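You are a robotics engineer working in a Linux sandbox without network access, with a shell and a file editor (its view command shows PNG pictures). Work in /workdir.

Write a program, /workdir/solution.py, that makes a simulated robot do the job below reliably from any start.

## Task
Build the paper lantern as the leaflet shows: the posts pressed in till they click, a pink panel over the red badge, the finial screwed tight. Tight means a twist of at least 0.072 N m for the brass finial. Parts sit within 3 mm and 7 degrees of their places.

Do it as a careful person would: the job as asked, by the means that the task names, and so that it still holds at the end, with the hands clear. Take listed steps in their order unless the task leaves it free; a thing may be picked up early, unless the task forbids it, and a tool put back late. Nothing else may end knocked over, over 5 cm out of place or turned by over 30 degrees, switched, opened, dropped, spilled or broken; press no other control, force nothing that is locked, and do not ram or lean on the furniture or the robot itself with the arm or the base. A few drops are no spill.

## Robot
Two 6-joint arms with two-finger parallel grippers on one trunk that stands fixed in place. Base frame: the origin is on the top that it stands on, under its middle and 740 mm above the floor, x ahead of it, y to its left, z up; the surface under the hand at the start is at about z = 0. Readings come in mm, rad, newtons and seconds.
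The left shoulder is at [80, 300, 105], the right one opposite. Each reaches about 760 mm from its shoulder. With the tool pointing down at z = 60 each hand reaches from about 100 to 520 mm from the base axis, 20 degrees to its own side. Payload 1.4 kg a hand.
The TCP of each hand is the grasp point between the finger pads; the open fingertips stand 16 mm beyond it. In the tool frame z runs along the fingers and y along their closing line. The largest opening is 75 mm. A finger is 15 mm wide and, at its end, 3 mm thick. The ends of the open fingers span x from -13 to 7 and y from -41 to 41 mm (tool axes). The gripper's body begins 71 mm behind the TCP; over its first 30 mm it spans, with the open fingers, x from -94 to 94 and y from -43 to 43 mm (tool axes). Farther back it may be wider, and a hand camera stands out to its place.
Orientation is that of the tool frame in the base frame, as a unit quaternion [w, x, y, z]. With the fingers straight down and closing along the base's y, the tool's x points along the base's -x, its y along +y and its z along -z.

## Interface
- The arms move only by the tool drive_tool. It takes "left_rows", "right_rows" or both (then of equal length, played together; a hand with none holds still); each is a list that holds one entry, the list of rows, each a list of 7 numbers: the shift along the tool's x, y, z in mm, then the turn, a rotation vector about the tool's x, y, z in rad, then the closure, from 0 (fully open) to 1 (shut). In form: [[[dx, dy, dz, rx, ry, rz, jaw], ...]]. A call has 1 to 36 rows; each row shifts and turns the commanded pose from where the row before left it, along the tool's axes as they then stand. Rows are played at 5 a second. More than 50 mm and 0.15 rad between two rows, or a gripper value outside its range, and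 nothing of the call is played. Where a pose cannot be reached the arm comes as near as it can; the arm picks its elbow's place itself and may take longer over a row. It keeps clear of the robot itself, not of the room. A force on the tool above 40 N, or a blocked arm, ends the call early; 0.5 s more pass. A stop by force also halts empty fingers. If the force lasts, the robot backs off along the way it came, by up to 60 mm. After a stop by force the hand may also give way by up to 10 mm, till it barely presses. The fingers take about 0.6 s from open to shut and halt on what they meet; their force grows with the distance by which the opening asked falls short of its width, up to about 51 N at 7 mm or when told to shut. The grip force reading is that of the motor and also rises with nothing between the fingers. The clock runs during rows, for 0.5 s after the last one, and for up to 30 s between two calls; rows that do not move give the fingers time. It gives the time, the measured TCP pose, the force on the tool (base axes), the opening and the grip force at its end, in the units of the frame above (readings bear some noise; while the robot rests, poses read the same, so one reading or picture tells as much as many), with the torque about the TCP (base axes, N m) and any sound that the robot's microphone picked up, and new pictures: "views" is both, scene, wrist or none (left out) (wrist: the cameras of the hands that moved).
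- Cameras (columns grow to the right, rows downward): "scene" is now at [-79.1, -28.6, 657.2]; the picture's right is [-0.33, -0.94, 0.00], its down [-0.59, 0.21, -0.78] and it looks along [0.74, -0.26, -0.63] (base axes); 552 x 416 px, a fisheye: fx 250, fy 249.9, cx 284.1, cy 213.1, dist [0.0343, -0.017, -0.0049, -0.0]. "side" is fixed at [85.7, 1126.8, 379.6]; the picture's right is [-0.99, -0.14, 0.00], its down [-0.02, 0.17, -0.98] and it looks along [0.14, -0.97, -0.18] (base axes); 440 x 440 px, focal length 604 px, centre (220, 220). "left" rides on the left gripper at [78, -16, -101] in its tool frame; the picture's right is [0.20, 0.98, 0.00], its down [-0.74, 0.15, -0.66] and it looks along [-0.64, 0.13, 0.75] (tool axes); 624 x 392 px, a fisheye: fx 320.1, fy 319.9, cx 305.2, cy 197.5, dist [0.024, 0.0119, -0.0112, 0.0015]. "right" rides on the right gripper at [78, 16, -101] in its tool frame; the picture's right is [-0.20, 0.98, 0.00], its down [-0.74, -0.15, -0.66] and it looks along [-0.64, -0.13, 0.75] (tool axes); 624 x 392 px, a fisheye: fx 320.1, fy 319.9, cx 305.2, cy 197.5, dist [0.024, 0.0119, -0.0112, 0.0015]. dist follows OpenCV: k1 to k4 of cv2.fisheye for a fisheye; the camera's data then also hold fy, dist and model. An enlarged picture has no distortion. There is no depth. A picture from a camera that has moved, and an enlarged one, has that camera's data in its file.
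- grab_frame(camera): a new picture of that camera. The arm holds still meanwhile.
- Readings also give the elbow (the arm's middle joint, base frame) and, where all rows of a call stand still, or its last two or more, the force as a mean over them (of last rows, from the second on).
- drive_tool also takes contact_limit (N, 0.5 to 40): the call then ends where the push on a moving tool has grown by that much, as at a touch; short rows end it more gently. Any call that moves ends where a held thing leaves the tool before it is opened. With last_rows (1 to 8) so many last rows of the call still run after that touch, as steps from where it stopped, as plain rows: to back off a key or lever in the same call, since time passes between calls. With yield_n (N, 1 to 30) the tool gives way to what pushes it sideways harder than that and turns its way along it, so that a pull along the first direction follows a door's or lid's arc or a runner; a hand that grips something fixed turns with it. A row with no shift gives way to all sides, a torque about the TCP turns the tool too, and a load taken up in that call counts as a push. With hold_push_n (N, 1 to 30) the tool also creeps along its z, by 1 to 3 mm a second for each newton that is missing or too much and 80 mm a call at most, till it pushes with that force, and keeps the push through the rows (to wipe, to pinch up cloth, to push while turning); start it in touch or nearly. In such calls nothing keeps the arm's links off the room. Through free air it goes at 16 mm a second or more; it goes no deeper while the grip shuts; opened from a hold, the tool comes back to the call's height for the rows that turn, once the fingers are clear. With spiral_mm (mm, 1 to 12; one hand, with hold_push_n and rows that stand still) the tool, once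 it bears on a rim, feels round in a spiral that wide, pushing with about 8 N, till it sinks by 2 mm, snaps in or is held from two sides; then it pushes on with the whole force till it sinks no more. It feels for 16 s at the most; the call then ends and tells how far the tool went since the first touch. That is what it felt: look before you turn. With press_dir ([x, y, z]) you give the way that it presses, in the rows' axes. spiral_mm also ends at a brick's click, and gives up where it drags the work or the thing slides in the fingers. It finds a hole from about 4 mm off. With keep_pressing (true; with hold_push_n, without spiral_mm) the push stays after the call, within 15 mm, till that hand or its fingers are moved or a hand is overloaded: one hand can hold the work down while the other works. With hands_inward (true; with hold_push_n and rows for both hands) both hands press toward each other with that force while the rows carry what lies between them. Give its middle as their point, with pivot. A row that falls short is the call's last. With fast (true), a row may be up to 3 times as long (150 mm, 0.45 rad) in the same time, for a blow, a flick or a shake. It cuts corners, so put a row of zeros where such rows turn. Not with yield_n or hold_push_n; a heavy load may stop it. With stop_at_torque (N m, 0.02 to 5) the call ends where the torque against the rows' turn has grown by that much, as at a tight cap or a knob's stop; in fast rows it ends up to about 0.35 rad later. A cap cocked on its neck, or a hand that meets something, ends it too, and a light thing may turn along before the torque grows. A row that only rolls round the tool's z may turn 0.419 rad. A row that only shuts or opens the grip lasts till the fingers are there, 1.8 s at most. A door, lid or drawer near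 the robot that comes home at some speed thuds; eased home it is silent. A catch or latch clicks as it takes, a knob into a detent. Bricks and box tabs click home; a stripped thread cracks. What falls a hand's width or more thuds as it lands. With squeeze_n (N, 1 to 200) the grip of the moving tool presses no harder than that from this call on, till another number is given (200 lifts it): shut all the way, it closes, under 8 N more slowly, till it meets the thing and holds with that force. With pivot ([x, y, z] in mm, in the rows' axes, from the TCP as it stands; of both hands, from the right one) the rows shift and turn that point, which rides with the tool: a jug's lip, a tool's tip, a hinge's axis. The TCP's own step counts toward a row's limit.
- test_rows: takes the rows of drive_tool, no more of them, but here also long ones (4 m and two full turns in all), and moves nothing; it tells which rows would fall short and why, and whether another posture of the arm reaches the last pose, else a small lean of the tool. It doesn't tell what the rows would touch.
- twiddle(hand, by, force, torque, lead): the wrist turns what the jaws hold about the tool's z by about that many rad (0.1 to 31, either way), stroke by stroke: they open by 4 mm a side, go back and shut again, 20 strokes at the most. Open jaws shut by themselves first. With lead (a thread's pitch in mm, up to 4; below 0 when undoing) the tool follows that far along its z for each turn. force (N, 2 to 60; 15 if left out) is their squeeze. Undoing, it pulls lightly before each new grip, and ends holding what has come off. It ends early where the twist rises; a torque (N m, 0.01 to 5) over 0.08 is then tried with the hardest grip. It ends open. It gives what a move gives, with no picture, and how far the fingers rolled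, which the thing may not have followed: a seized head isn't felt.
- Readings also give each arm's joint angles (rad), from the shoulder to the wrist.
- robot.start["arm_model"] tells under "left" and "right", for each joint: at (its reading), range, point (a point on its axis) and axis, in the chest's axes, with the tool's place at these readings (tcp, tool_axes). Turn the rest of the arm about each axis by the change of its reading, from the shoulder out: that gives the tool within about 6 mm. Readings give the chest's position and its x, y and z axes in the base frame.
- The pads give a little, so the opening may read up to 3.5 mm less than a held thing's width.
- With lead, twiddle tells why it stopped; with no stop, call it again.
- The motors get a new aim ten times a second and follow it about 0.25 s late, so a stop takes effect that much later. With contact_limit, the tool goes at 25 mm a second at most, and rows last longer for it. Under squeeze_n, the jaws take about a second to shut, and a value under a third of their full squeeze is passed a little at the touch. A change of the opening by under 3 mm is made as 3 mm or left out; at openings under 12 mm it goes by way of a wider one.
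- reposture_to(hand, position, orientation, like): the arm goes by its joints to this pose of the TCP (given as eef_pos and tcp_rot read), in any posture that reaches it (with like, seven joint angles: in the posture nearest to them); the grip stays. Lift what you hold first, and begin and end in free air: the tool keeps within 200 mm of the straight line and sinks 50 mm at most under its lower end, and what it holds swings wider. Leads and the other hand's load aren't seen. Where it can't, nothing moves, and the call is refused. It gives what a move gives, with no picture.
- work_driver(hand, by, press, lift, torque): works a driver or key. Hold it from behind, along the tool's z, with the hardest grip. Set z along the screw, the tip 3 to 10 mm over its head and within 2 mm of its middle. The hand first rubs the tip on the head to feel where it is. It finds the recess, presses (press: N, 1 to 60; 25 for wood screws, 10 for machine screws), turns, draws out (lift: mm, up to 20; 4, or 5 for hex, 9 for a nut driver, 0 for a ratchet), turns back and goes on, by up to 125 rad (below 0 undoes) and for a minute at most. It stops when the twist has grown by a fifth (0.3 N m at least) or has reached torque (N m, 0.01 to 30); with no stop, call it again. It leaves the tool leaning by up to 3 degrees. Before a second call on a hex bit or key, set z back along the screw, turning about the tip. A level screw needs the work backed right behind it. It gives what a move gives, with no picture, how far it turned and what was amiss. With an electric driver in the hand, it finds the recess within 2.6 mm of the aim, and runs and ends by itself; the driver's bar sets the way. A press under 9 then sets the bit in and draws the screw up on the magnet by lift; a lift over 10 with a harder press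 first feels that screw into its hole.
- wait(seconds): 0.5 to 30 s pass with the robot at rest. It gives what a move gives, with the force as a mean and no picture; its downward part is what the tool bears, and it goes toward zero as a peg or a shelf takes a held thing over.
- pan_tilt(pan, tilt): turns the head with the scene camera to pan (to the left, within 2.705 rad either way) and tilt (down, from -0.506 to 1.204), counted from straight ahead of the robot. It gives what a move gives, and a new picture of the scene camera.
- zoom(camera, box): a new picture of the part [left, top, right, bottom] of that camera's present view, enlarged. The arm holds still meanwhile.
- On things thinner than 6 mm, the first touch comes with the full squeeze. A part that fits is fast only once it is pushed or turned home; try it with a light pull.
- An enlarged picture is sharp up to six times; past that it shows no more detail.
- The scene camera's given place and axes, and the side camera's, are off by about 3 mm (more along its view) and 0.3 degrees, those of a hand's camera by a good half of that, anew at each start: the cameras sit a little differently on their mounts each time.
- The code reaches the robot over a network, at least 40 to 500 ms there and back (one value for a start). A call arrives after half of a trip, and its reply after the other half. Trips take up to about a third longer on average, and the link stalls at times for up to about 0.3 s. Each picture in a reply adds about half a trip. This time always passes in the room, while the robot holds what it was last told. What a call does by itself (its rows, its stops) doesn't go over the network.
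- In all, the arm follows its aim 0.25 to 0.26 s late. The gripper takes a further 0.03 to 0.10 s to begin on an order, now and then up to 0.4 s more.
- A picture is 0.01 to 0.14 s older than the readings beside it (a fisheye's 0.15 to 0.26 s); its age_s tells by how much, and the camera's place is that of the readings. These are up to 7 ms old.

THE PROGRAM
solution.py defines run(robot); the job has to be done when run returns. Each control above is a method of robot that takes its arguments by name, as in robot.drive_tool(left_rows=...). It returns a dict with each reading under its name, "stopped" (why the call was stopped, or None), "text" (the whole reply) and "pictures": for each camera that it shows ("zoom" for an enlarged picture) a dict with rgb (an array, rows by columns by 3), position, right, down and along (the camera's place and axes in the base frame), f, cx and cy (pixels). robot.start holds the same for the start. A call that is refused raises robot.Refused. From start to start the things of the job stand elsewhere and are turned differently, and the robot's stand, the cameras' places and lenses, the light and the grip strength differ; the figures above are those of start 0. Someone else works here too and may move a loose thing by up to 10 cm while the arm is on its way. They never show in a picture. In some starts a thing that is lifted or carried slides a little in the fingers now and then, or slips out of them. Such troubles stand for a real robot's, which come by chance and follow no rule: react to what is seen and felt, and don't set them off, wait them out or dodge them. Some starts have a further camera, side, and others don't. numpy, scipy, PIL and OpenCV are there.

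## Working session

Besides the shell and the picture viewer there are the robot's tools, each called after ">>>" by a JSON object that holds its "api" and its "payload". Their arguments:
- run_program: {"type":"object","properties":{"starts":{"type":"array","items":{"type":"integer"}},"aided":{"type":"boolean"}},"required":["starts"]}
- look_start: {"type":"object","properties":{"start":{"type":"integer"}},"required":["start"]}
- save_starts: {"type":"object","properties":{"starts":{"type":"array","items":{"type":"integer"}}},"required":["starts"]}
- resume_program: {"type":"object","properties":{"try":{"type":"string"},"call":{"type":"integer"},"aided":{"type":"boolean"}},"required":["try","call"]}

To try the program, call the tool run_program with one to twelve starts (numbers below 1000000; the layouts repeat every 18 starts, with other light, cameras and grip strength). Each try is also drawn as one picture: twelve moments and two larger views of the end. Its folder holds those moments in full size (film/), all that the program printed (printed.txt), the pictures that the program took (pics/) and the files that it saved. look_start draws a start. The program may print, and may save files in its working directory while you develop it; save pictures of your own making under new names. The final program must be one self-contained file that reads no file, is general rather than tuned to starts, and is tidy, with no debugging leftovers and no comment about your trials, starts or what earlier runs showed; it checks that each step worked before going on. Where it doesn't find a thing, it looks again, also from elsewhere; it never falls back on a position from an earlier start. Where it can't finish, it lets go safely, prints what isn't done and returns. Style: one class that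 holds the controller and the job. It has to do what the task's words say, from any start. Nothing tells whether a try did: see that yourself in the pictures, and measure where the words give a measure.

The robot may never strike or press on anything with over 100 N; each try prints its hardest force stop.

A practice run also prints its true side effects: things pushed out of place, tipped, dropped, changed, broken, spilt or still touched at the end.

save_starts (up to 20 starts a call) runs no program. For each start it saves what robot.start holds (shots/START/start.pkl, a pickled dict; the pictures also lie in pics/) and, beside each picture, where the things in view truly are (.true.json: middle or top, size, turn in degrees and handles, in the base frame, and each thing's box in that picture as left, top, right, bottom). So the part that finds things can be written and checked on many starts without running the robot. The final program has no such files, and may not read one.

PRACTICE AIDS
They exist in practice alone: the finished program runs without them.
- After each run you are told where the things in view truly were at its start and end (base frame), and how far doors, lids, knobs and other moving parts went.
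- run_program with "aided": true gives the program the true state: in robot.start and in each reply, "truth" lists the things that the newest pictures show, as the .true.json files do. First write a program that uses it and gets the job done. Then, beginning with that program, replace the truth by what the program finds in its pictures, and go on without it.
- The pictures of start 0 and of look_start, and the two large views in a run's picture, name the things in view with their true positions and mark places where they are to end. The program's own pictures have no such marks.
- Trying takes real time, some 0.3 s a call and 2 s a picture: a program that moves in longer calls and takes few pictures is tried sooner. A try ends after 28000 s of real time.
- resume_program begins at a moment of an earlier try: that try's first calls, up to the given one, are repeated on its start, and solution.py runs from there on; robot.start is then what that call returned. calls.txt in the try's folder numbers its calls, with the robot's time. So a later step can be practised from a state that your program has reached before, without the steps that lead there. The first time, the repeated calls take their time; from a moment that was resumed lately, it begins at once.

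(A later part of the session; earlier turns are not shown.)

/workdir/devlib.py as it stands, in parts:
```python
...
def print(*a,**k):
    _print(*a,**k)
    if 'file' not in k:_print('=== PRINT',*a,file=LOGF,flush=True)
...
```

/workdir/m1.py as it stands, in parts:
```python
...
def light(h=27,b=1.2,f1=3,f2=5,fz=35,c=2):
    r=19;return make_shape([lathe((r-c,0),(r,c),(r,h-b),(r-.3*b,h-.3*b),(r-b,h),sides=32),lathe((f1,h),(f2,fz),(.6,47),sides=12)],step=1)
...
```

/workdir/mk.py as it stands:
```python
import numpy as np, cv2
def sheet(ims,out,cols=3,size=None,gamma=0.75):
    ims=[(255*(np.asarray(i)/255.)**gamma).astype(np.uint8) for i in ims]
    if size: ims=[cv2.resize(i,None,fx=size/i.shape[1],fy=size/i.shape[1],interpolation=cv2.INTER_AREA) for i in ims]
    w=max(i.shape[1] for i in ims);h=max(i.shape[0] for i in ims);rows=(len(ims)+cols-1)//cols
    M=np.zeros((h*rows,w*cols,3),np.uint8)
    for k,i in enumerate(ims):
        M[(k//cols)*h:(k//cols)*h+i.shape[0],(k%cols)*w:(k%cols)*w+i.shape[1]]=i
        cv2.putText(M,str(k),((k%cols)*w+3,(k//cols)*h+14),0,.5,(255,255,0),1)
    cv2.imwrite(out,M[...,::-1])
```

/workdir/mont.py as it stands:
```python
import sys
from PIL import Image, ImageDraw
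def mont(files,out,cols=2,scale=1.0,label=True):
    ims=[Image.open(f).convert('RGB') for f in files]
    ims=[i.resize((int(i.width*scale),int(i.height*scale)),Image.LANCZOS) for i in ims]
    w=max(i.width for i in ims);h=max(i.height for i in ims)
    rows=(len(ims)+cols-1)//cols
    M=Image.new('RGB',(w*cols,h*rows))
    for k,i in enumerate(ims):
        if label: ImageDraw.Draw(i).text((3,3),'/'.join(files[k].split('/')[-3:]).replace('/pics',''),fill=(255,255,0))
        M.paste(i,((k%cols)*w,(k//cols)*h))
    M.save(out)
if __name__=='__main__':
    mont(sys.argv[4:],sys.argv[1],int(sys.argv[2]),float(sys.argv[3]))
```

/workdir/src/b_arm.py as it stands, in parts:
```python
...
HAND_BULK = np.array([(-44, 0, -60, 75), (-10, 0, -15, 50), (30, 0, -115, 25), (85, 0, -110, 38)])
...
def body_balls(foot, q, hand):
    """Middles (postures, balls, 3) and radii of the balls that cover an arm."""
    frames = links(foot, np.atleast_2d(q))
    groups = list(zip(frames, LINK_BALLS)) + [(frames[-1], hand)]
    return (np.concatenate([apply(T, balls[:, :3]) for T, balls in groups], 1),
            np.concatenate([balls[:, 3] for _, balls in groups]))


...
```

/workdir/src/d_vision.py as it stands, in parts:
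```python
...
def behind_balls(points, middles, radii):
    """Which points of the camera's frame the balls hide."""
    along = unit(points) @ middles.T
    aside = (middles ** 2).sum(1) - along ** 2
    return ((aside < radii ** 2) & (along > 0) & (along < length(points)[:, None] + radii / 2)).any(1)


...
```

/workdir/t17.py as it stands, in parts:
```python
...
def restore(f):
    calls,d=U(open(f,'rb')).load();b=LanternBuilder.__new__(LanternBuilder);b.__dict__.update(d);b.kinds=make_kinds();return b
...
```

View /workdir/runs/025_start5/film.png

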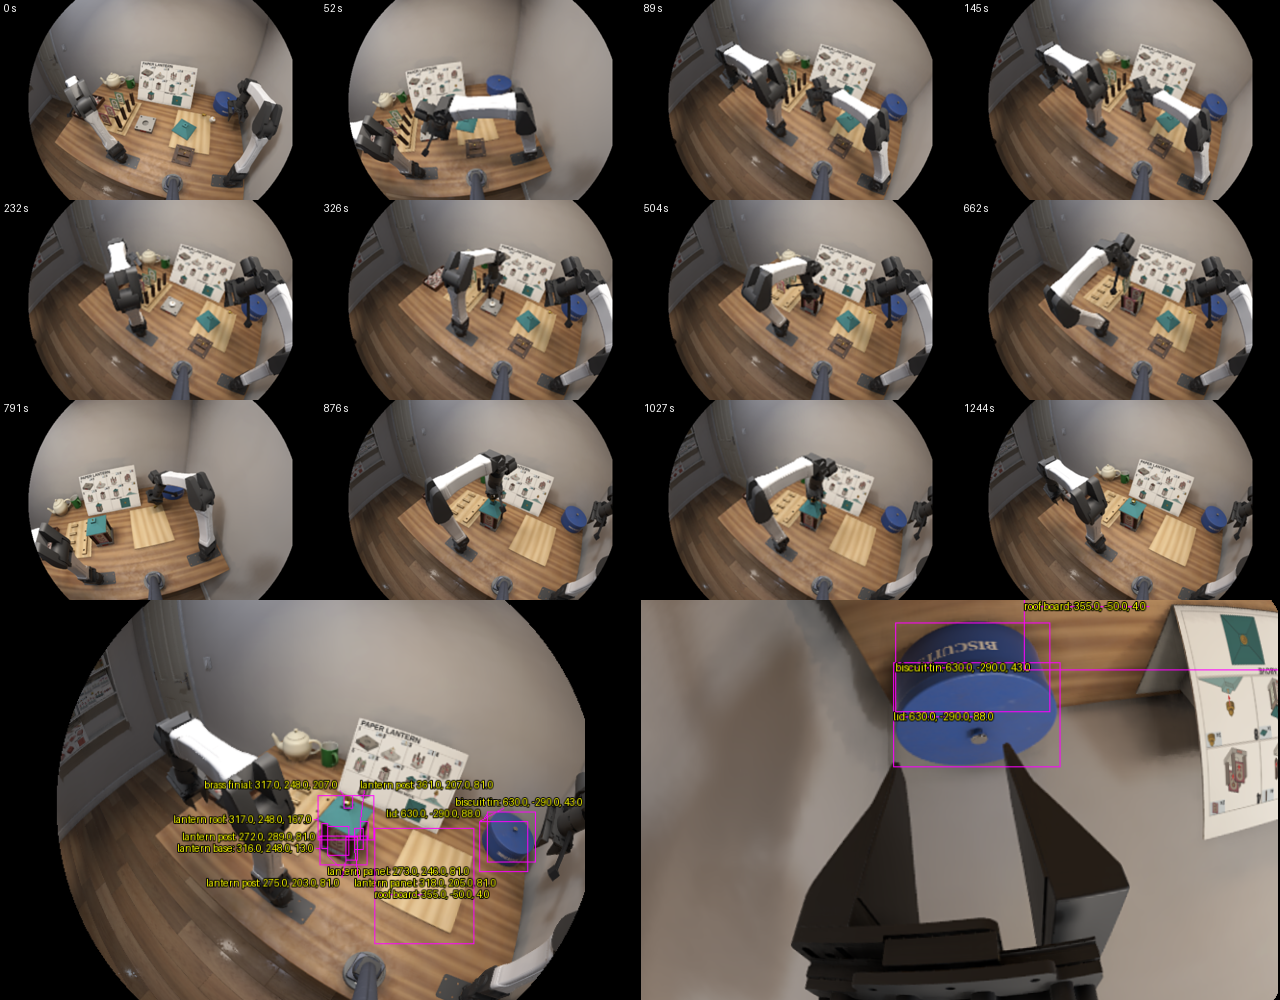

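```bash
cd /workdir
awk '/=== place light/,/placed light/' runs/025_start5/log.txt | grep -E "move|lower|lined" | cut -c1-220 | head -60; sed -n '/#128 /,/#133 t260 === pick/p' runs/025_start4/log.txt | cut -c1-200
```

```text
   #35 t73 r move 11 at 413.2 48.8 202.9 qerr -6.0 -1.1 5.3 2.9 -7.6 -1.7 way [ 1  1 -1  1 -1 -1] trim -0.5 -0.9 1.0 -1.7 -1.1 -0.6 off -0.0 -2.4 -1.9 F -4.5 -3.8 -2.0 w 37.0
   #36 t76 r move 11 at 318.8 243.4 63.2 qerr -1.5 -3.4 -2.2 2.5 -7.0 1.8 way [ 1  1 -1  1  1 -1] trim -0.3 -0.5 0.6 -1.0 -0.6 -0.4 off -0.3 0.3 2.5 F -3.2 -6.7 -0.9 w 37.0
   #40 t83 r move 5 at 317.1 239.7 54.0 qerr -2.6 1.7 -6.4 10.1 -2.3 -1.1 way [-1  1  1 -1 -1  1] trim -0.3 -0.5 0.6 -1.0 -0.6 -0.4 off 0.8 -1.2 0.2 F 0.6 1.8 1.2 w 37.0
   #41 t85 r move 5 at 317.5 240.0 53.0 qerr -0.6 -0.4 3.2 -1.9 5.8 -0.6 way [ 1  1  1 -1  1  1] trim 1.3 -1.5 4.5 -7.1 0.7 0.2 off 1.1 -0.9 -0.8 F -0.7 -1.5 1.3 w 37.0
   #42 t87 r move 5 at 314.2 241.3 53.5 qerr 1.4 -1.9 4.2 -1.6 -7.2 1.8 way [ 1  1  1 -1 -1  1] trim 1.6 -1.3 2.5 -5.9 -2.8 0.6 off -2.1 0.5 -0.3 F -1.1 -2.0 0.9 w 37.0
   #43 t89 r move 5 at 315.3 240.9 51.8 qerr 1.4 1.8 3.1 -1.8 -2.4 -4.5 way [-1  1  1 -1  1 -1] trim 0.7 -0.2 -0.0 -5.0 1.6 -0.4 off -1.1 0.1 -2.0 F -3.2 -5.8 0.4 w 37.0
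   #44 t91 r move 5 at 317.7 239.4 51.2 qerr -1.9 0.9 6.6 -3.6 4.5 2.5 way [-1  1  1 -1  1  1] trim -0.1 -1.2 -1.9 -3.9 3.0 2.3 off 1.3 -1.5 -2.5 F -1.4 -2.4 -0.1 w 37.0
#44 t91    lined [0. 0.] rel 2.0 -0.8 13.4 | -0.2 -0.1 -0.4
   #45 t93 r move 5 at 316.8 241.9 44.5 qerr -0.9 -6.6 -6.5 3.9 -3.2 -1.7 way [ 1  1  1 -1 -1 -1] trim 1.0 -1.8 -5.8 -1.8 0.3 0.8 off 0.5 1.0 5.8 F 1.1 0.6 1.0 w 37.0
#45 t93    lower (1,) rel -0.1 1.3 6.9 | 0.5 0.1 0.2
   #46 t95 r move 4 at 317.7 243.2 65.2 qerr 0.0 5.5 -27.3 14.2 1.4 -0.7 way [ 1 -1 -1  1  1  1] trim 1.0 -1.8 -5.8 -1.8 0.3 0.8 off 1.3 2.3 5.4 F -1.0 -3.4 -1.2 w 37.0
#46 t95    lower (22,) rel 0.1 2.8 27.4 | 0.4 -0.1 -0.0
   #47 t96 r move 3 at 315.7 241.8 58.1 qerr -0.0 4.1 -5.1 1.5 -6.5 -0.7 way [ 1 -1  1 -1 -1  1] trim 0.6 -1.1 -3.5 -1.1 0.2 0.5 off -0.7 1.0 -0.7 F 2.1 3.9 1.3 w 37.0
   #50 t101 r move 5 at 318.3 240.2 54.3 qerr -2.7 5.6 -13.7 10.5 4.9 0.5 way [-1  1  1 -1  1  1] trim 0.6 -1.1 -3.5 -1.1 0.2 0.5 off 2.4 -0.6 0.6 F -2.0 -0.6 1.5 w 37.0
   #51 t103 r move 5 at 314.5 240.3 49.7 qerr -0.1 3.1 7.3 -4.0 -7.2 -0.9 way [ 1  1  1 -1 -1 -1] trim 2.2 -4.5 4.7 -7.4 -2.8 0.2 off -1.4 -0.4 -4.0 F 1.7 1.3 1.8 w 37.0
   #52 t105 r move 5 at 314.7 241.5 52.4 qerr 2.2 2.9 -0.6 -1.0 -0.2 1.1 way [ 1  1  1 -1  1  1] trim 2.3 -6.3 0.3 -5.0 1.6 0.7 off -1.2 0.8 -1.3 F 1.3 3.2 1.6 w 36.8
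   #53 t107 r move 5 at 316.3 240.8 53.2 qerr 0.3 3.3 -4.5 3.0 2.8 -0.3 way [-1  1  1 -1  1 -1] trim 0.9 -8.0 0.7 -4.3 1.7 0.0 off 0.4 0.0 -0.6 F 1.9 3.1 1.1 w 36.8
#53 t107    lined [0. 0.] rel 0.4 0.2 15.4 | -0.1 -0.1 -0.1
   #54 t109 r move 5 at 317.4 241.5 43.9 qerr -2.8 -3.4 -10.4 6.2 -3.6 -0.8 way [-1  1  1 -1 -1  1] trim 0.9 -8.0 0.7 -4.3 1.7 0.0 off 1.5 0.8 5.2 F 0.0 2.0 1.4 w 36.8
#54 t109    lower (1,) rel 0.9 1.6 6.2 | 0.4 0.1 0.0
   #55 t111 r move 4 at 316.6 240.3 60.6 qerr -1.9 0.9 -5.4 5.8 -1.8 0.6 way [ 1 -1 -1  1  1  1] trim 0.9 -8.0 0.7 -4.3 1.7 0.0 off 0.7 -0.4 0.8 F 1.4 2.9 -0.5 w 36.8
#55 t111    lower (22,) rel 0.8 -0.1 22.8 | -0.1 0.1 -0.1
   #56 t112 r move 3 at 314.9 239.2 53.6 qerr 0.2 0.6 14.8 -6.9 -0.2 3.2 way [ 1 -1  1 -1  1  1] trim 0.6 -4.8 0.4 -2.6 1.0 0.0 off -1.0 -1.6 -5.1 F 4.8 7.5 -0.8 w 36.8
   #59 t118 r move 5 at 316.7 239.2 48.3 qerr -0.3 8.0 2.7 -1.4 0.1 -0.3 way [-1  1  1 -1  1 -1] trim 0.6 -4.8 0.4 -2.6 1.0 0.0 off -0.0 -0.8 -5.5 F 1.6 4.9 1.3 w 36.6
   #60 t120 r move 5 at 318.3 239.7 52.3 qerr -1.8 7.3 -9.3 6.1 1.6 -3.5 way [-1  1  1 -1  1 -1] trim 0.8 -9.6 -1.2 -1.8 0.9 0.2 off 1.5 -0.3 -1.5 F 1.0 2.6 0.7 w 36.6
   #61 t122 r move 5 at 314.5 240.3 50.1 qerr 3.7 4.2 3.9 -1.6 1.6 5.6 way [ 1  1  1 -1 -1  1] trim 1.8 -14.0 4.4 -5.5 0.0 2.3 off -2.2 0.3 -3.7 F 2.4 3.5 0.6 w 36.6
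   #62 t124 r move 5 at 316.1 240.3 53.5 qerr -0.7 0.8 -0.8 0.8 -7.8 -5.2 way [-1  1  1 -1 -1 -1] trim -0.4 -16.5 2.0 -4.5 -0.9 -1.1 off -0.6 0.2 -0.3 F 1.1 4.1 0.5 w 36.6
#62 t124    lined [1.2 0. ] rel 0.4 -0.1 15.7 | -0.1 0.1 0.5
   #63 t126 r move 5 at 317.1 241.3 45.8 qerr -0.4 -4.2 -16.8 14.2 -2.0 -1.5 way [ 1  1  1 -1  1  1] trim -0.4 -16.5 2.0 -4.5 -0.9 -1.1 off 0.4 1.2 7.0 F 2.7 3.8 2.4 w 36.6
#63 t126    lower (1,) rel 1.0 1.4 8.0 | 0.4 0.0 0.1
   #64 t127 r move 3 at 317.0 241.1 61.4 qerr -1.8 -0.3 -3.2 -1.7 -1.4 -2.5 way [ 1 -1 -1  1  1  1] trim -0.4 -16.5 2.0 -4.5 -0.9 -1.1 off 1.3 0.5 1.6 F 1.0 -1.1 -3.9 w 36.6
#64 t127    lower (22,) rel 0.9 1.2 23.7 | 0.3 -0.0 0.1
   #65 t129 r move 3 at 316.4 240.6 59.2 qerr -1.3 -0.9 1.2 -2.5 -1.0 -2.6 way [ 1 -1  1 -1  1  1] trim -0.2 -9.9 1.2 -2.7 -0.6 -0.6 off 0.8 -0.0 0.4 F -0.4 -0.1 -1.7 w 36.6
   #68 t133 r move 5 at 314.6 240.2 50.4 qerr -0.8 7.0 -3.9 4.1 -0.2 -0.1 way [ 1  1  1 -1  1 -1] trim -0.2 -9.9 1.2 -2.7 -0.6 -0.6 off 0.3 -0.5 -3.1 F 0.6 2.4 1.4 w 36.6
   #69 t135 r move 5 at 314.4 240.5 52.8 qerr 0.3 3.0 -4.5 5.0 2.0 -0.1 way [ 1  1  1 -1  1 -1] trim 0.2 -14.1 3.6 -5.2 -0.4 -0.6 off 0.1 -0.2 -0.7 F 2.1 1.4 1.1 w 36.6
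#69 t135    lined [-1.2  0. ] rel -1.0 -0.2 15.3 | -0.2 -0.1 -0.1
   #70 t137 r move 5 at 314.2 243.6 47.7 qerr 0.9 -6.1 -18.9 11.5 -3.9 -1.2 way [ 1  1  1 -1 -1 -1] trim 0.2 -14.1 3.6 -5.2 -0.4 -0.6 off -0.1 2.8 9.2 F 2.4 5.5 3.7 w 36.6
#70 t137    lower (1,) rel -2.7 2.8 10.4 | 0.8 0.1 0.3
   #71 t139 r move 3 at 315.9 239.3 56.8 qerr -1.0 2.6 3.8 -2.1 0.8 -2.6 way [-1 -1 -1  1  1 -1] trim 0.2 -14.1 3.6 -5.2 -0.4 -0.6 off 0.6 -0.9 -2.7 F 0.3 0.8 -3.1 w 36.6
#71 t139    lower (22,) rel 1.0 -0.6 19.3 | -0.2 -0.1 0.0
   #72 t140 r move 3 at 316.7 241.1 60.1 qerr -1.0 2.4 -8.5 2.0 0.8 -1.2 way [ 1 -1 -1 -1  1  1] trim 0.1 -8.5 2.1 -3.1 -0.3 -0.3 off 1.3 0.9 1.6 F -0.6 -3.4 -2.9 w 36.6
   #75 t145 r move 5 at 315.8 240.9 56.0 qerr -0.8 -4.4 -1.5 3.5 -1.6 -0.2 way [ 1  1  1 -1 -1 -1] trim 0.1 -8.5 2.1 -3.1 -0.3 -0.3 off 0.1 -0.2 2.7 F 0.3 0.5 1.7 w 36.6
#75 t145    lined [0.  1.2] rel 0.1 1.1 18.7 | 0.1 0.1 0.0
   #76 t147 r move 6 at 315.9 241.2 43.4 qerr -0.3 -9.6 1.0 1.1 0.3 -0.6 way [ 1  1  1 -1  1 -1] trim 0.1 -8.5 2.1 -3.1 -0.3 -0.3 off 0.2 0.1 5.1 F 3.2 5.0 2.4 w 36.6
#76 t147    lower (1,) rel 0.2 1.5 6.1 | 0.4 -0.0 0.0
   #77 t149 r move 4 at 314.7 240.1 54.2 qerr 1.0 7.0 4.9 -6.1 -1.0 -3.6 way [ 1 -1 -1  1 -1 -1] trim 0.1 -8.5 2.1 -3.1 -0.3 -0.3 off -0.5 0.0 -5.1 F -0.5 -0.7 -2.1 w 36.6
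#77 t149    lower (22,) rel -0.5 -0.3 16.8 | -0.3 -0.1 0.2
   #78 t151 r move 3 at 314.6 240.5 57.1 qerr 0.9 9.4 -15.9 14.3 -1.1 -0.1 way [ 1 -1 -1  1  1  1] trim 0.1 -5.1 1.3 -1.9 -0.2 -0.2 off -0.6 0.5 -1.2 F 0.2 0.5 -1.8 w 36.6
   #81 t155 r move 5 at 315.4 238.5 48.0 qerr -0.3 12.1 -5.1 2.2 4.9 3.4 way [-1  1  1 -1  1 -1] trim 0.1 -5.1 1.3 -1.9 -0.2 -0.2 off 0.9 -0.4 -5.3 F 1.3 4.4 1.4 w 36.6
   #82 t157 r move 5 at 315.0 238.7 48.2 qerr -1.7 11.1 -3.5 0.5 -5.1 -5.3 way [-1  1  1 -1 -1 -1] trim 0.3 -12.4 4.3 -3.2 -3.1 -2.3 off 0.5 -0.1 -5.1 F 1.7 5.4 0.9 w 36.6
   #83 t159 r move 5 at 314.5 239.0 51.9 qerr -0.3 7.5 -11.0 10.0 -1.1 2.1 way [ 1  1  1 -1  1  1] trim 1.3 -19.0 6.4 -3.4 -0.0 0.9 off -0.0 0.1 -1.4 F 2.1 2.9 1.0 w 36.6
#83 t159    lined [ 0.  -1.2] rel -0.1 -1.3 14.5 | -0.4 0.1 -0.1
   #84 t161 r move 5 at 315.9 241.4 44.6 qerr 1.4 -3.1 -12.2 1.3 6.6 -0.3 way [ 1  1  1 -1  1 -1] trim 1.3 -19.0 6.4 -3.4 -0.0 0.9 off 1.4 2.5 6.3 F 1.8 4.2 1.2 w 36.6
#84 t161    lower (1,) rel 0.2 2.0 7.4 | 0.8 -0.3 -0.2
   #85 t163 r move 3 at 314.3 239.7 59.2 qerr 0.1 2.3 -6.1 8.8 -3.9 -2.2 way [-1 -1 -1  1 -1 -1] trim 1.3 -19.0 6.4 -3.4 -0.0 0.9 off -0.8 -0.2 -0.1 F 3.6 8.3 -1.0 w 36.6
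#85 t163    lower (22,) rel -0.6 -0.7 21.8 | -0.3 0.1 0.2
   #86 t164 r move 3 at 315.1 239.2 58.3 qerr -1.8 2.0 -6.0 9.1 -4.0 0.3 way [-1 -1  1 -1  1  1] trim 0.8 -11.4 3.9 -2.1 -0.0 0.5 off 0.1 -0.7 -0.0 F -0.9 -1.0 -0.4 w 36.6
   #89 t169 r move 5 at 316.9 239.2 54.3 qerr 0.5 1.7 -10.5 14.9 3.0 0.6 way [-1  1  1 -1  1 -1] trim 0.8 -11.4 3.9 -2.1 -0.0 0.5 off -0.2 -0.7 1.0 F 0.7 1.1 1.4 w 36.6
   #90 t171 r move 5 at 317.9 240.9 55.2 qerr -2.2 1.4 -8.2 2.6 -6.7 -2.1 way [-1  1  1 -1 -1 -1] trim 0.4 -12.4 10.1 -11.0 -1.9 0.2 off 0.8 1.0 2.0 F -0.8 2.0 1.4 w 36.6
   #91 t173 r move 5 at 316.2 240.5 54.0 qerr 2.6 0.9 -5.0 4.8 3.6 2.5 way [ 1  1  1 -1  1  1] trim 1.8 -13.3 15.0 -12.6 2.1 1.4 off -0.9 0.6 0.7 F 0.7 2.1 1.7 w 36.6
   #128 drive_tool ['heard: snap']
   #128 t255 r move 1 at 316.8 -120.3 102.8 qerr 1.1 4.0 3.6 -5.1 1.5 -0.1 way [-1 -1 -1  1 -1  1] trim -1.5 -1.9 0.7 -6.6 2.1 -3.7 off 0.2 0.2 -2.1 F 0.2 -0.6 12.2 w 17.2
   #129 t257 r move 1 at 317.4 -120.2 105.1 qerr -0.7 2.1 -3.1 -0.2 0.5 -0.1 way [-1 -1 -1  1 -1  1] trim -1.5 -1.9 0.7 -6.6 2.1 -3.7 off 0.9 0.3 0.2 F -0.1 -0.1 -2.8 w 17.2
   #131 t260 r move 7 at 310.5 -118.3 153.3 qerr 5.4 3.2 1.6 -6.8 -1.1 1.7 way [ 1 -1 -1  1 -1  1] trim -1.5 -1.9 0.7 -6.6 2.1 -3.7 off 0.1 2.3 -1.3 F 1.9 -0.4 -1.8 w 40.1
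   #133 t260 see scene base True sc 0.79 sh 1235 su 0 d -0.0 -0.0 0.0 | -0.0 -0.0 0.0 cpu 0.17
   #133 t260 see right camera base True sc 0.78 sh 372 su 1 d -0.1 0.5 0.1 | 0.1 0.0 -0.0 cpu 0.14
   #133 t260 see scene post 1 True sc 0.92 sh 663 su 0 d 0.0 0.1 0.2 | -0.2 0.1 0.1 cpu 0.03
   #133 t260 see right camera post 1 True sc 0.59 sh 619 su 0 d 0.0 0.1 -0.2 | -0.1 -0.0 -0.1 cpu 0.06
   #133 t260 see right camera post 1 True sc 0.68 sh 617 su 1 d 0.3 0.7 -3.3 | -1.3 0.2 1.1 cpu 0.49
   #133 t260 see scene post 1 True sc 0.92 sh 642 su 1 d 0.0 0.1 0.5 | 0.4 0.0 -0.5 cpu 0.03
#133 t260 === MOVED post 1 0.3 0.9 -2.9 | -0.8 0.2 0.6
=== PRINT the post 1 sits badly
#133 t260 === pick post 1 right tilt 8 z 88
```

```bash
cd /workdir && cat t17.py dev.py | head -60; cat tmp/ed.py; ls runs/025_start4/pics | head -30; python mont.py tmp/m.png 3 0.8 runs/025_start4/pics/00[5-9]_*.png runs/025_start4/pics/01[0-9]_zoom.png 2>&1 | tail -1
```

```text
exec(open('dev.py').read())
class R: pass
import sys
class U(pickle.Unpickler):
    def find_class(s,m,n):
        return globals()[n] if n in globals() and m not in('builtins',) and 'numpy' not in m and m!='types' else super().find_class(m,n)
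def restore(f):
    calls,d=U(open(f,'rb')).load();b=LanternBuilder.__new__(LanternBuilder);b.__dict__.update(d);b.kinds=make_kinds();return b
if __name__=='__main__':
    b=restore('runs/023_start0/ck_end.pkl');arm=b.arms['right']
    print(b.where('right'),list(b.parts),[(p.name,p.parent) for p in b.parts.values()],b.right_bound)
    print(b.clearance(arm,b.posture(arm),b.hand_with_load(arm),b.obstacles()))
import glob,pickle,json,time
open('/workdir/tmp/all.py','w').write(''.join(open(f).read()+'\n' for f in sorted(glob.glob('/workdir/src/[a-y]_*.py'))));exec(compile(open('/workdir/tmp/all.py').read(),'/workdir/tmp/all.py','exec'))
from mk import sheet
np.set_printoptions(precision=2,suppress=True,linewidth=170)
def truth(s):
    th={}
    for f in sorted(glob.glob(f'/workdir/shots/{s}/pics/*.true.json')):
        for t in json.load(open(f))['things']: th[(t['name'],tuple(t.get('centre',[])))]=t
    return list(th.values())
def read_pose(r,side):
    w,x,y,z=r[side+'_tcp_rot'];return pose(r[side+'_eef_pos'],Rotation.from_quat([x,y,z,w]).as_rotvec())
def nothing(p):return np.zeros(len(p),bool)
def draw(pic,items,scale=1,gamma=.7):
    im=cv2.resize((255*(pic['rgb']/255.)**gamma).astype(np.uint8),None,fx=scale,fy=scale,interpolation=cv2.INTER_CUBIC)
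    for it in items:
        line=it if not isinstance(it,tuple) else outline(pic,it[0],it[1],nothing,2000)
        for u in line.pixels: cv2.circle(im,tuple(np.round((u+.5)*scale-.5).astype(int)),1 if scale>1 else 0,(0,255,0),-1)
    return im
def sub(p,a,b):
    p='/workdir/'+p;s=open(p).read();assert s.count(a)==1,(p,s.count(a),a);open(p,'w').write(s.replace(a,b))
def cut(p,a,b,new):
    """replace from marker a up to (not including) marker b (None = end)"""
    p='/workdir/'+p;s=open(p).read();i=s.index(a);j=s.index(b,i) if b else len(s);open(p,'w').write(s[:i]+new+s[j:])
000_left.json
000_left.png
000_right.json
000_right.png
000_scene.json
000_scene.png
000_side.json
000_side.png
006_zoom.json
006_zoom.png
007_zoom.json
007_zoom.png
008_zoom.json
008_zoom.png
009_scene.json
009_scene.png
010_zoom.json
010_zoom.png
011_scene.json
011_scene.png
012_zoom.json
012_zoom.png
013_zoom.json
013_zoom.png
015_zoom.json
015_zoom.png
018_zoom.json
018_zoom.png
019_zoom.json
019_zoom.png
```

View /workdir/tmp/m.png

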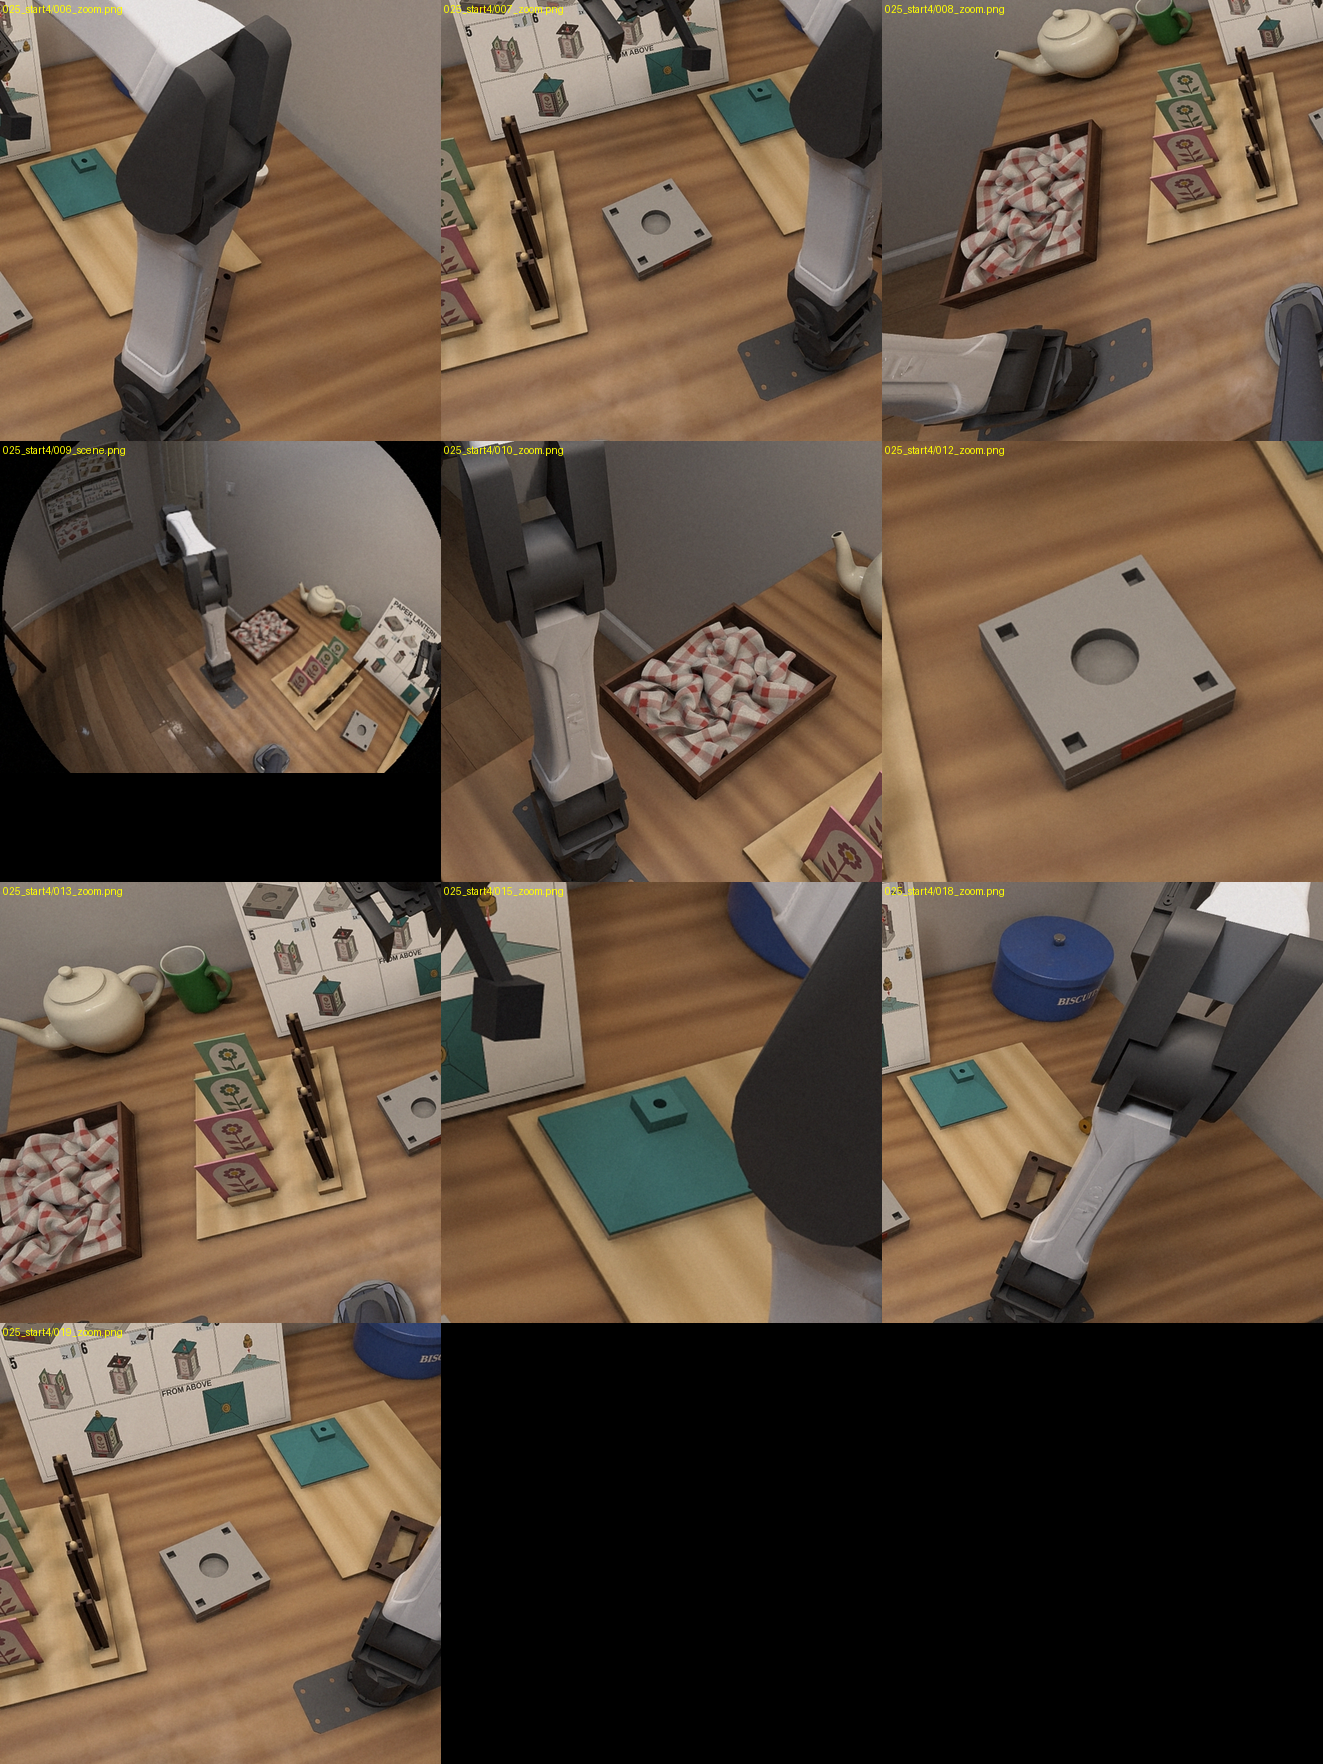

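```bash
cd /workdir && grep -E " move " runs/025_start4/log.txt | head -24 | cut -c1-60; cat > t18.py <<'E'
exec(open('t17.py').read().split("if __name__")[0])
b=restore('runs/025_start4/ck_light.pkl');arm=b.arms['right'];eye=b.head[:3,3]
table=np.array([(x, y, 20.) for x in range(70, 520, 15) for y in range(-720, 0, 15)])
def show(qs):
    rows=[]
    for q in qs:
        m,r=body_balls(arm.foot.local,np.array(q),HAND_BULK)
        h=behind_balls(table-eye,m[0]-eye,r+8).reshape(30,-1)
        rows.append([''.join('#' if v else '.' for v in row[::-1]) for row in h[::-2]])
    for l in zip(*rows):print('  '.join(l))
    print(qs)
show([(.9,-.6,1.9,1.2,0,0),(0,-.6,1.9,1.2,0,0),(-1.5,-.6,1.9,1.2,0,0)])
show([(.9,-1.1,2.2,1.2,0,0),(0,-1.1,2.2,1.2,0,0),(-1.5,.15,1.2,1.2,0,0)])
show([(1.2,.6,1.0,1.2,0,0),(0.9,.7,.7,1.2,0,0),(-2.,.15,1.2,1.2,0,0)])
E
python t18.py
```

```text
   #1 t2 l move 4 at 378.4 295.1 207.7 qerr 0.0 2.8 0.5 0.7 
   #2 t3 r move 4 at 381.4 -294.2 213.9 qerr 0.0 3.3 -1.1 7.
   #3 t8 l move 17 at 138.3 653.9 247.1 qerr -4.2 11.9 -15.0
   #4 t10 r move 6 at 402.0 -193.3 244.6 qerr 0.7 -0.6 10.6 
   #14 t33 r move 15 at 283.7 -586.3 251.7 qerr -1.4 3.5 -17
   #26 t51 r move 12 at 148.8 -474.7 90.8 qerr -2.6 1.9 2.5 
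   #32 t64 r move 12 at 271.8 -566.4 235.0 qerr -5.8 0.5 7.4
   #34 t69 r move 8 at 358.4 -504.5 249.2 qerr 3.0 7.7 -15.3
   #39 t78 r move 10 at 304.9 -536.0 209.5 qerr 4.8 10.0 3.9
   #43 t88 r move 9 at 165.6 -487.1 116.6 qerr 9.3 -2.3 2.8 
   #60 t112 r move 8 at 228.3 -382.1 119.2 qerr -1.6 -1.5 2.
   #62 t118 r move 16 at 87.0 -658.4 248.4 qerr 7.6 -0.4 -3.
   #65 t124 r move 11 at 181.3 -522.0 162.7 qerr 1.4 9.8 -5.
   #67 t129 r move 11 at 85.7 -657.8 245.4 qerr 2.0 -3.1 11.
   #70 t136 r move 17 at 191.0 -435.1 127.5 qerr -4.3 0.6 -1
   #72 t142 r move 12 at 266.6 -214.7 141.8 qerr -4.4 -1.3 -
   #74 t147 r move 16 at 271.4 -193.5 134.8 qerr 6.1 -0.7 3.
   #75 t154 r move 31 at 271.8 -141.2 143.1 qerr -0.7 4.0 -2
   #77 t159 r move 16 at 278.3 -214.1 142.0 qerr 5.3 3.4 -8.
   #79 t162 r move 8 at 243.1 -212.2 177.4 qerr -1.1 0.6 -4.
   #80 t166 r move 17 at 187.4 -154.4 146.0 qerr -0.5 -1.4 1
   #82 t175 r move 30 at 339.0 -660.9 81.4 qerr -4.8 -17.7 2
   #84 t177 r move 1 at 346.0 -666.1 79.5 qerr 1.2 -2.9 5.0 
   #85 t179 r move 7 at 352.5 -670.1 33.0 qerr 1.3 -1.4 -8.8
......##########################################  .......................#####################.###  ......................................##.#######
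......##########################################  .......................###################..####  ............................####################
......##########################################  .......................##################...####  ...................#############################
......#########################.....############  ........................################...#####  .................###############################
......#######################.........##########  .........................##############...######  ...............#################################
......########################..........########  .............................#########....######  ..............##################################
.......########################.........########  ...........................###########...#######  ..............##################################
.........#######################.........#######  ..........................############..########  .............###################################
...........####......###########..........######  ..........................###########..#########  .............###################################
....................###########...........######  ..........................#########....#########  .............###################################
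.....................#########..............####  ......................###.............##########  .............###################################
..................#########.###.################  ...................#########.........###########  .............###################################
................################################  .................##############......###########  ..............################...###############
................################################  ................################################  ..............################.....#####....####
................################################  ................################################  ................##############..................
[(0.9, -0.6, 1.9, 1.2, 0, 0), (0, -0.6, 1.9, 1.2, 0, 0), (-1.5, -0.6, 1.9, 1.2, 0, 0)]
................................################  ...........................#####################  ................................................
.....................###########################  .........................#######################  ................................................
..................##############################  ........................########################  ................................................
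................################################  .......................#########################  ..............................................##
...............#################################  ......................##########################  ............................................####
..............##################################  ......................##########################  ..........................................######
.............###################################  ......................##########################  ........................................########
.............###################################  ......................##########################  .....................................###########
.............###################################  ......................##########################  ..................................##############
.............###################################  .........................#######################  ...............................#################
.............########################..#########  ......................###.#########.############  ............................####################
................##################......########  ...................###############..############  ......................##########################
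................##################........######  .................################..#############  ...................#############################
................#################.........######  ................################..##############  ................########################........
................#######################...######  ................###############..###############  ................################................
[(0.9, -1.1, 2.2, 1.2, 0, 0), (0, -1.1, 2.2, 1.2, 0, 0), (-1.5, 0.15, 1.2, 1.2, 0, 0)]
#############################...................  ####....#####################...................  ................................................
#############################...................  ###.......#################.....................  ................................................
############################....................  ##.......#################......................  ................................................
###########################.....................  .........################.......................  ................................................
..########################......................  .........################.......................  ................................................
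#.....####################......................  .........################.......................  ...............................................#
##.......################.......................  ..........###############.......................  .............................................###
#........################.......................  .............############.......................  ..........................................######
.........################.......................  .............############.......................  .......................................#########
..........###############.......................  ..............###########.......................  ..................................##############
.............############.......................  ...............##########.......................  ..............................##################
..............###########.......................  ...............###########......................  ...........................#####################
...............############.....................  ................###########.....................  ...................#############################
................###########.....................  ................###########.....................  ................################################
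................##########......................  ................##########......................  ................################################
[(1.2, 0.6, 1.0, 1.2, 0, 0), (0.9, 0.7, 0.7, 1.2, 0, 0), (-2.0, 0.15, 1.2, 1.2, 0, 0)]
```

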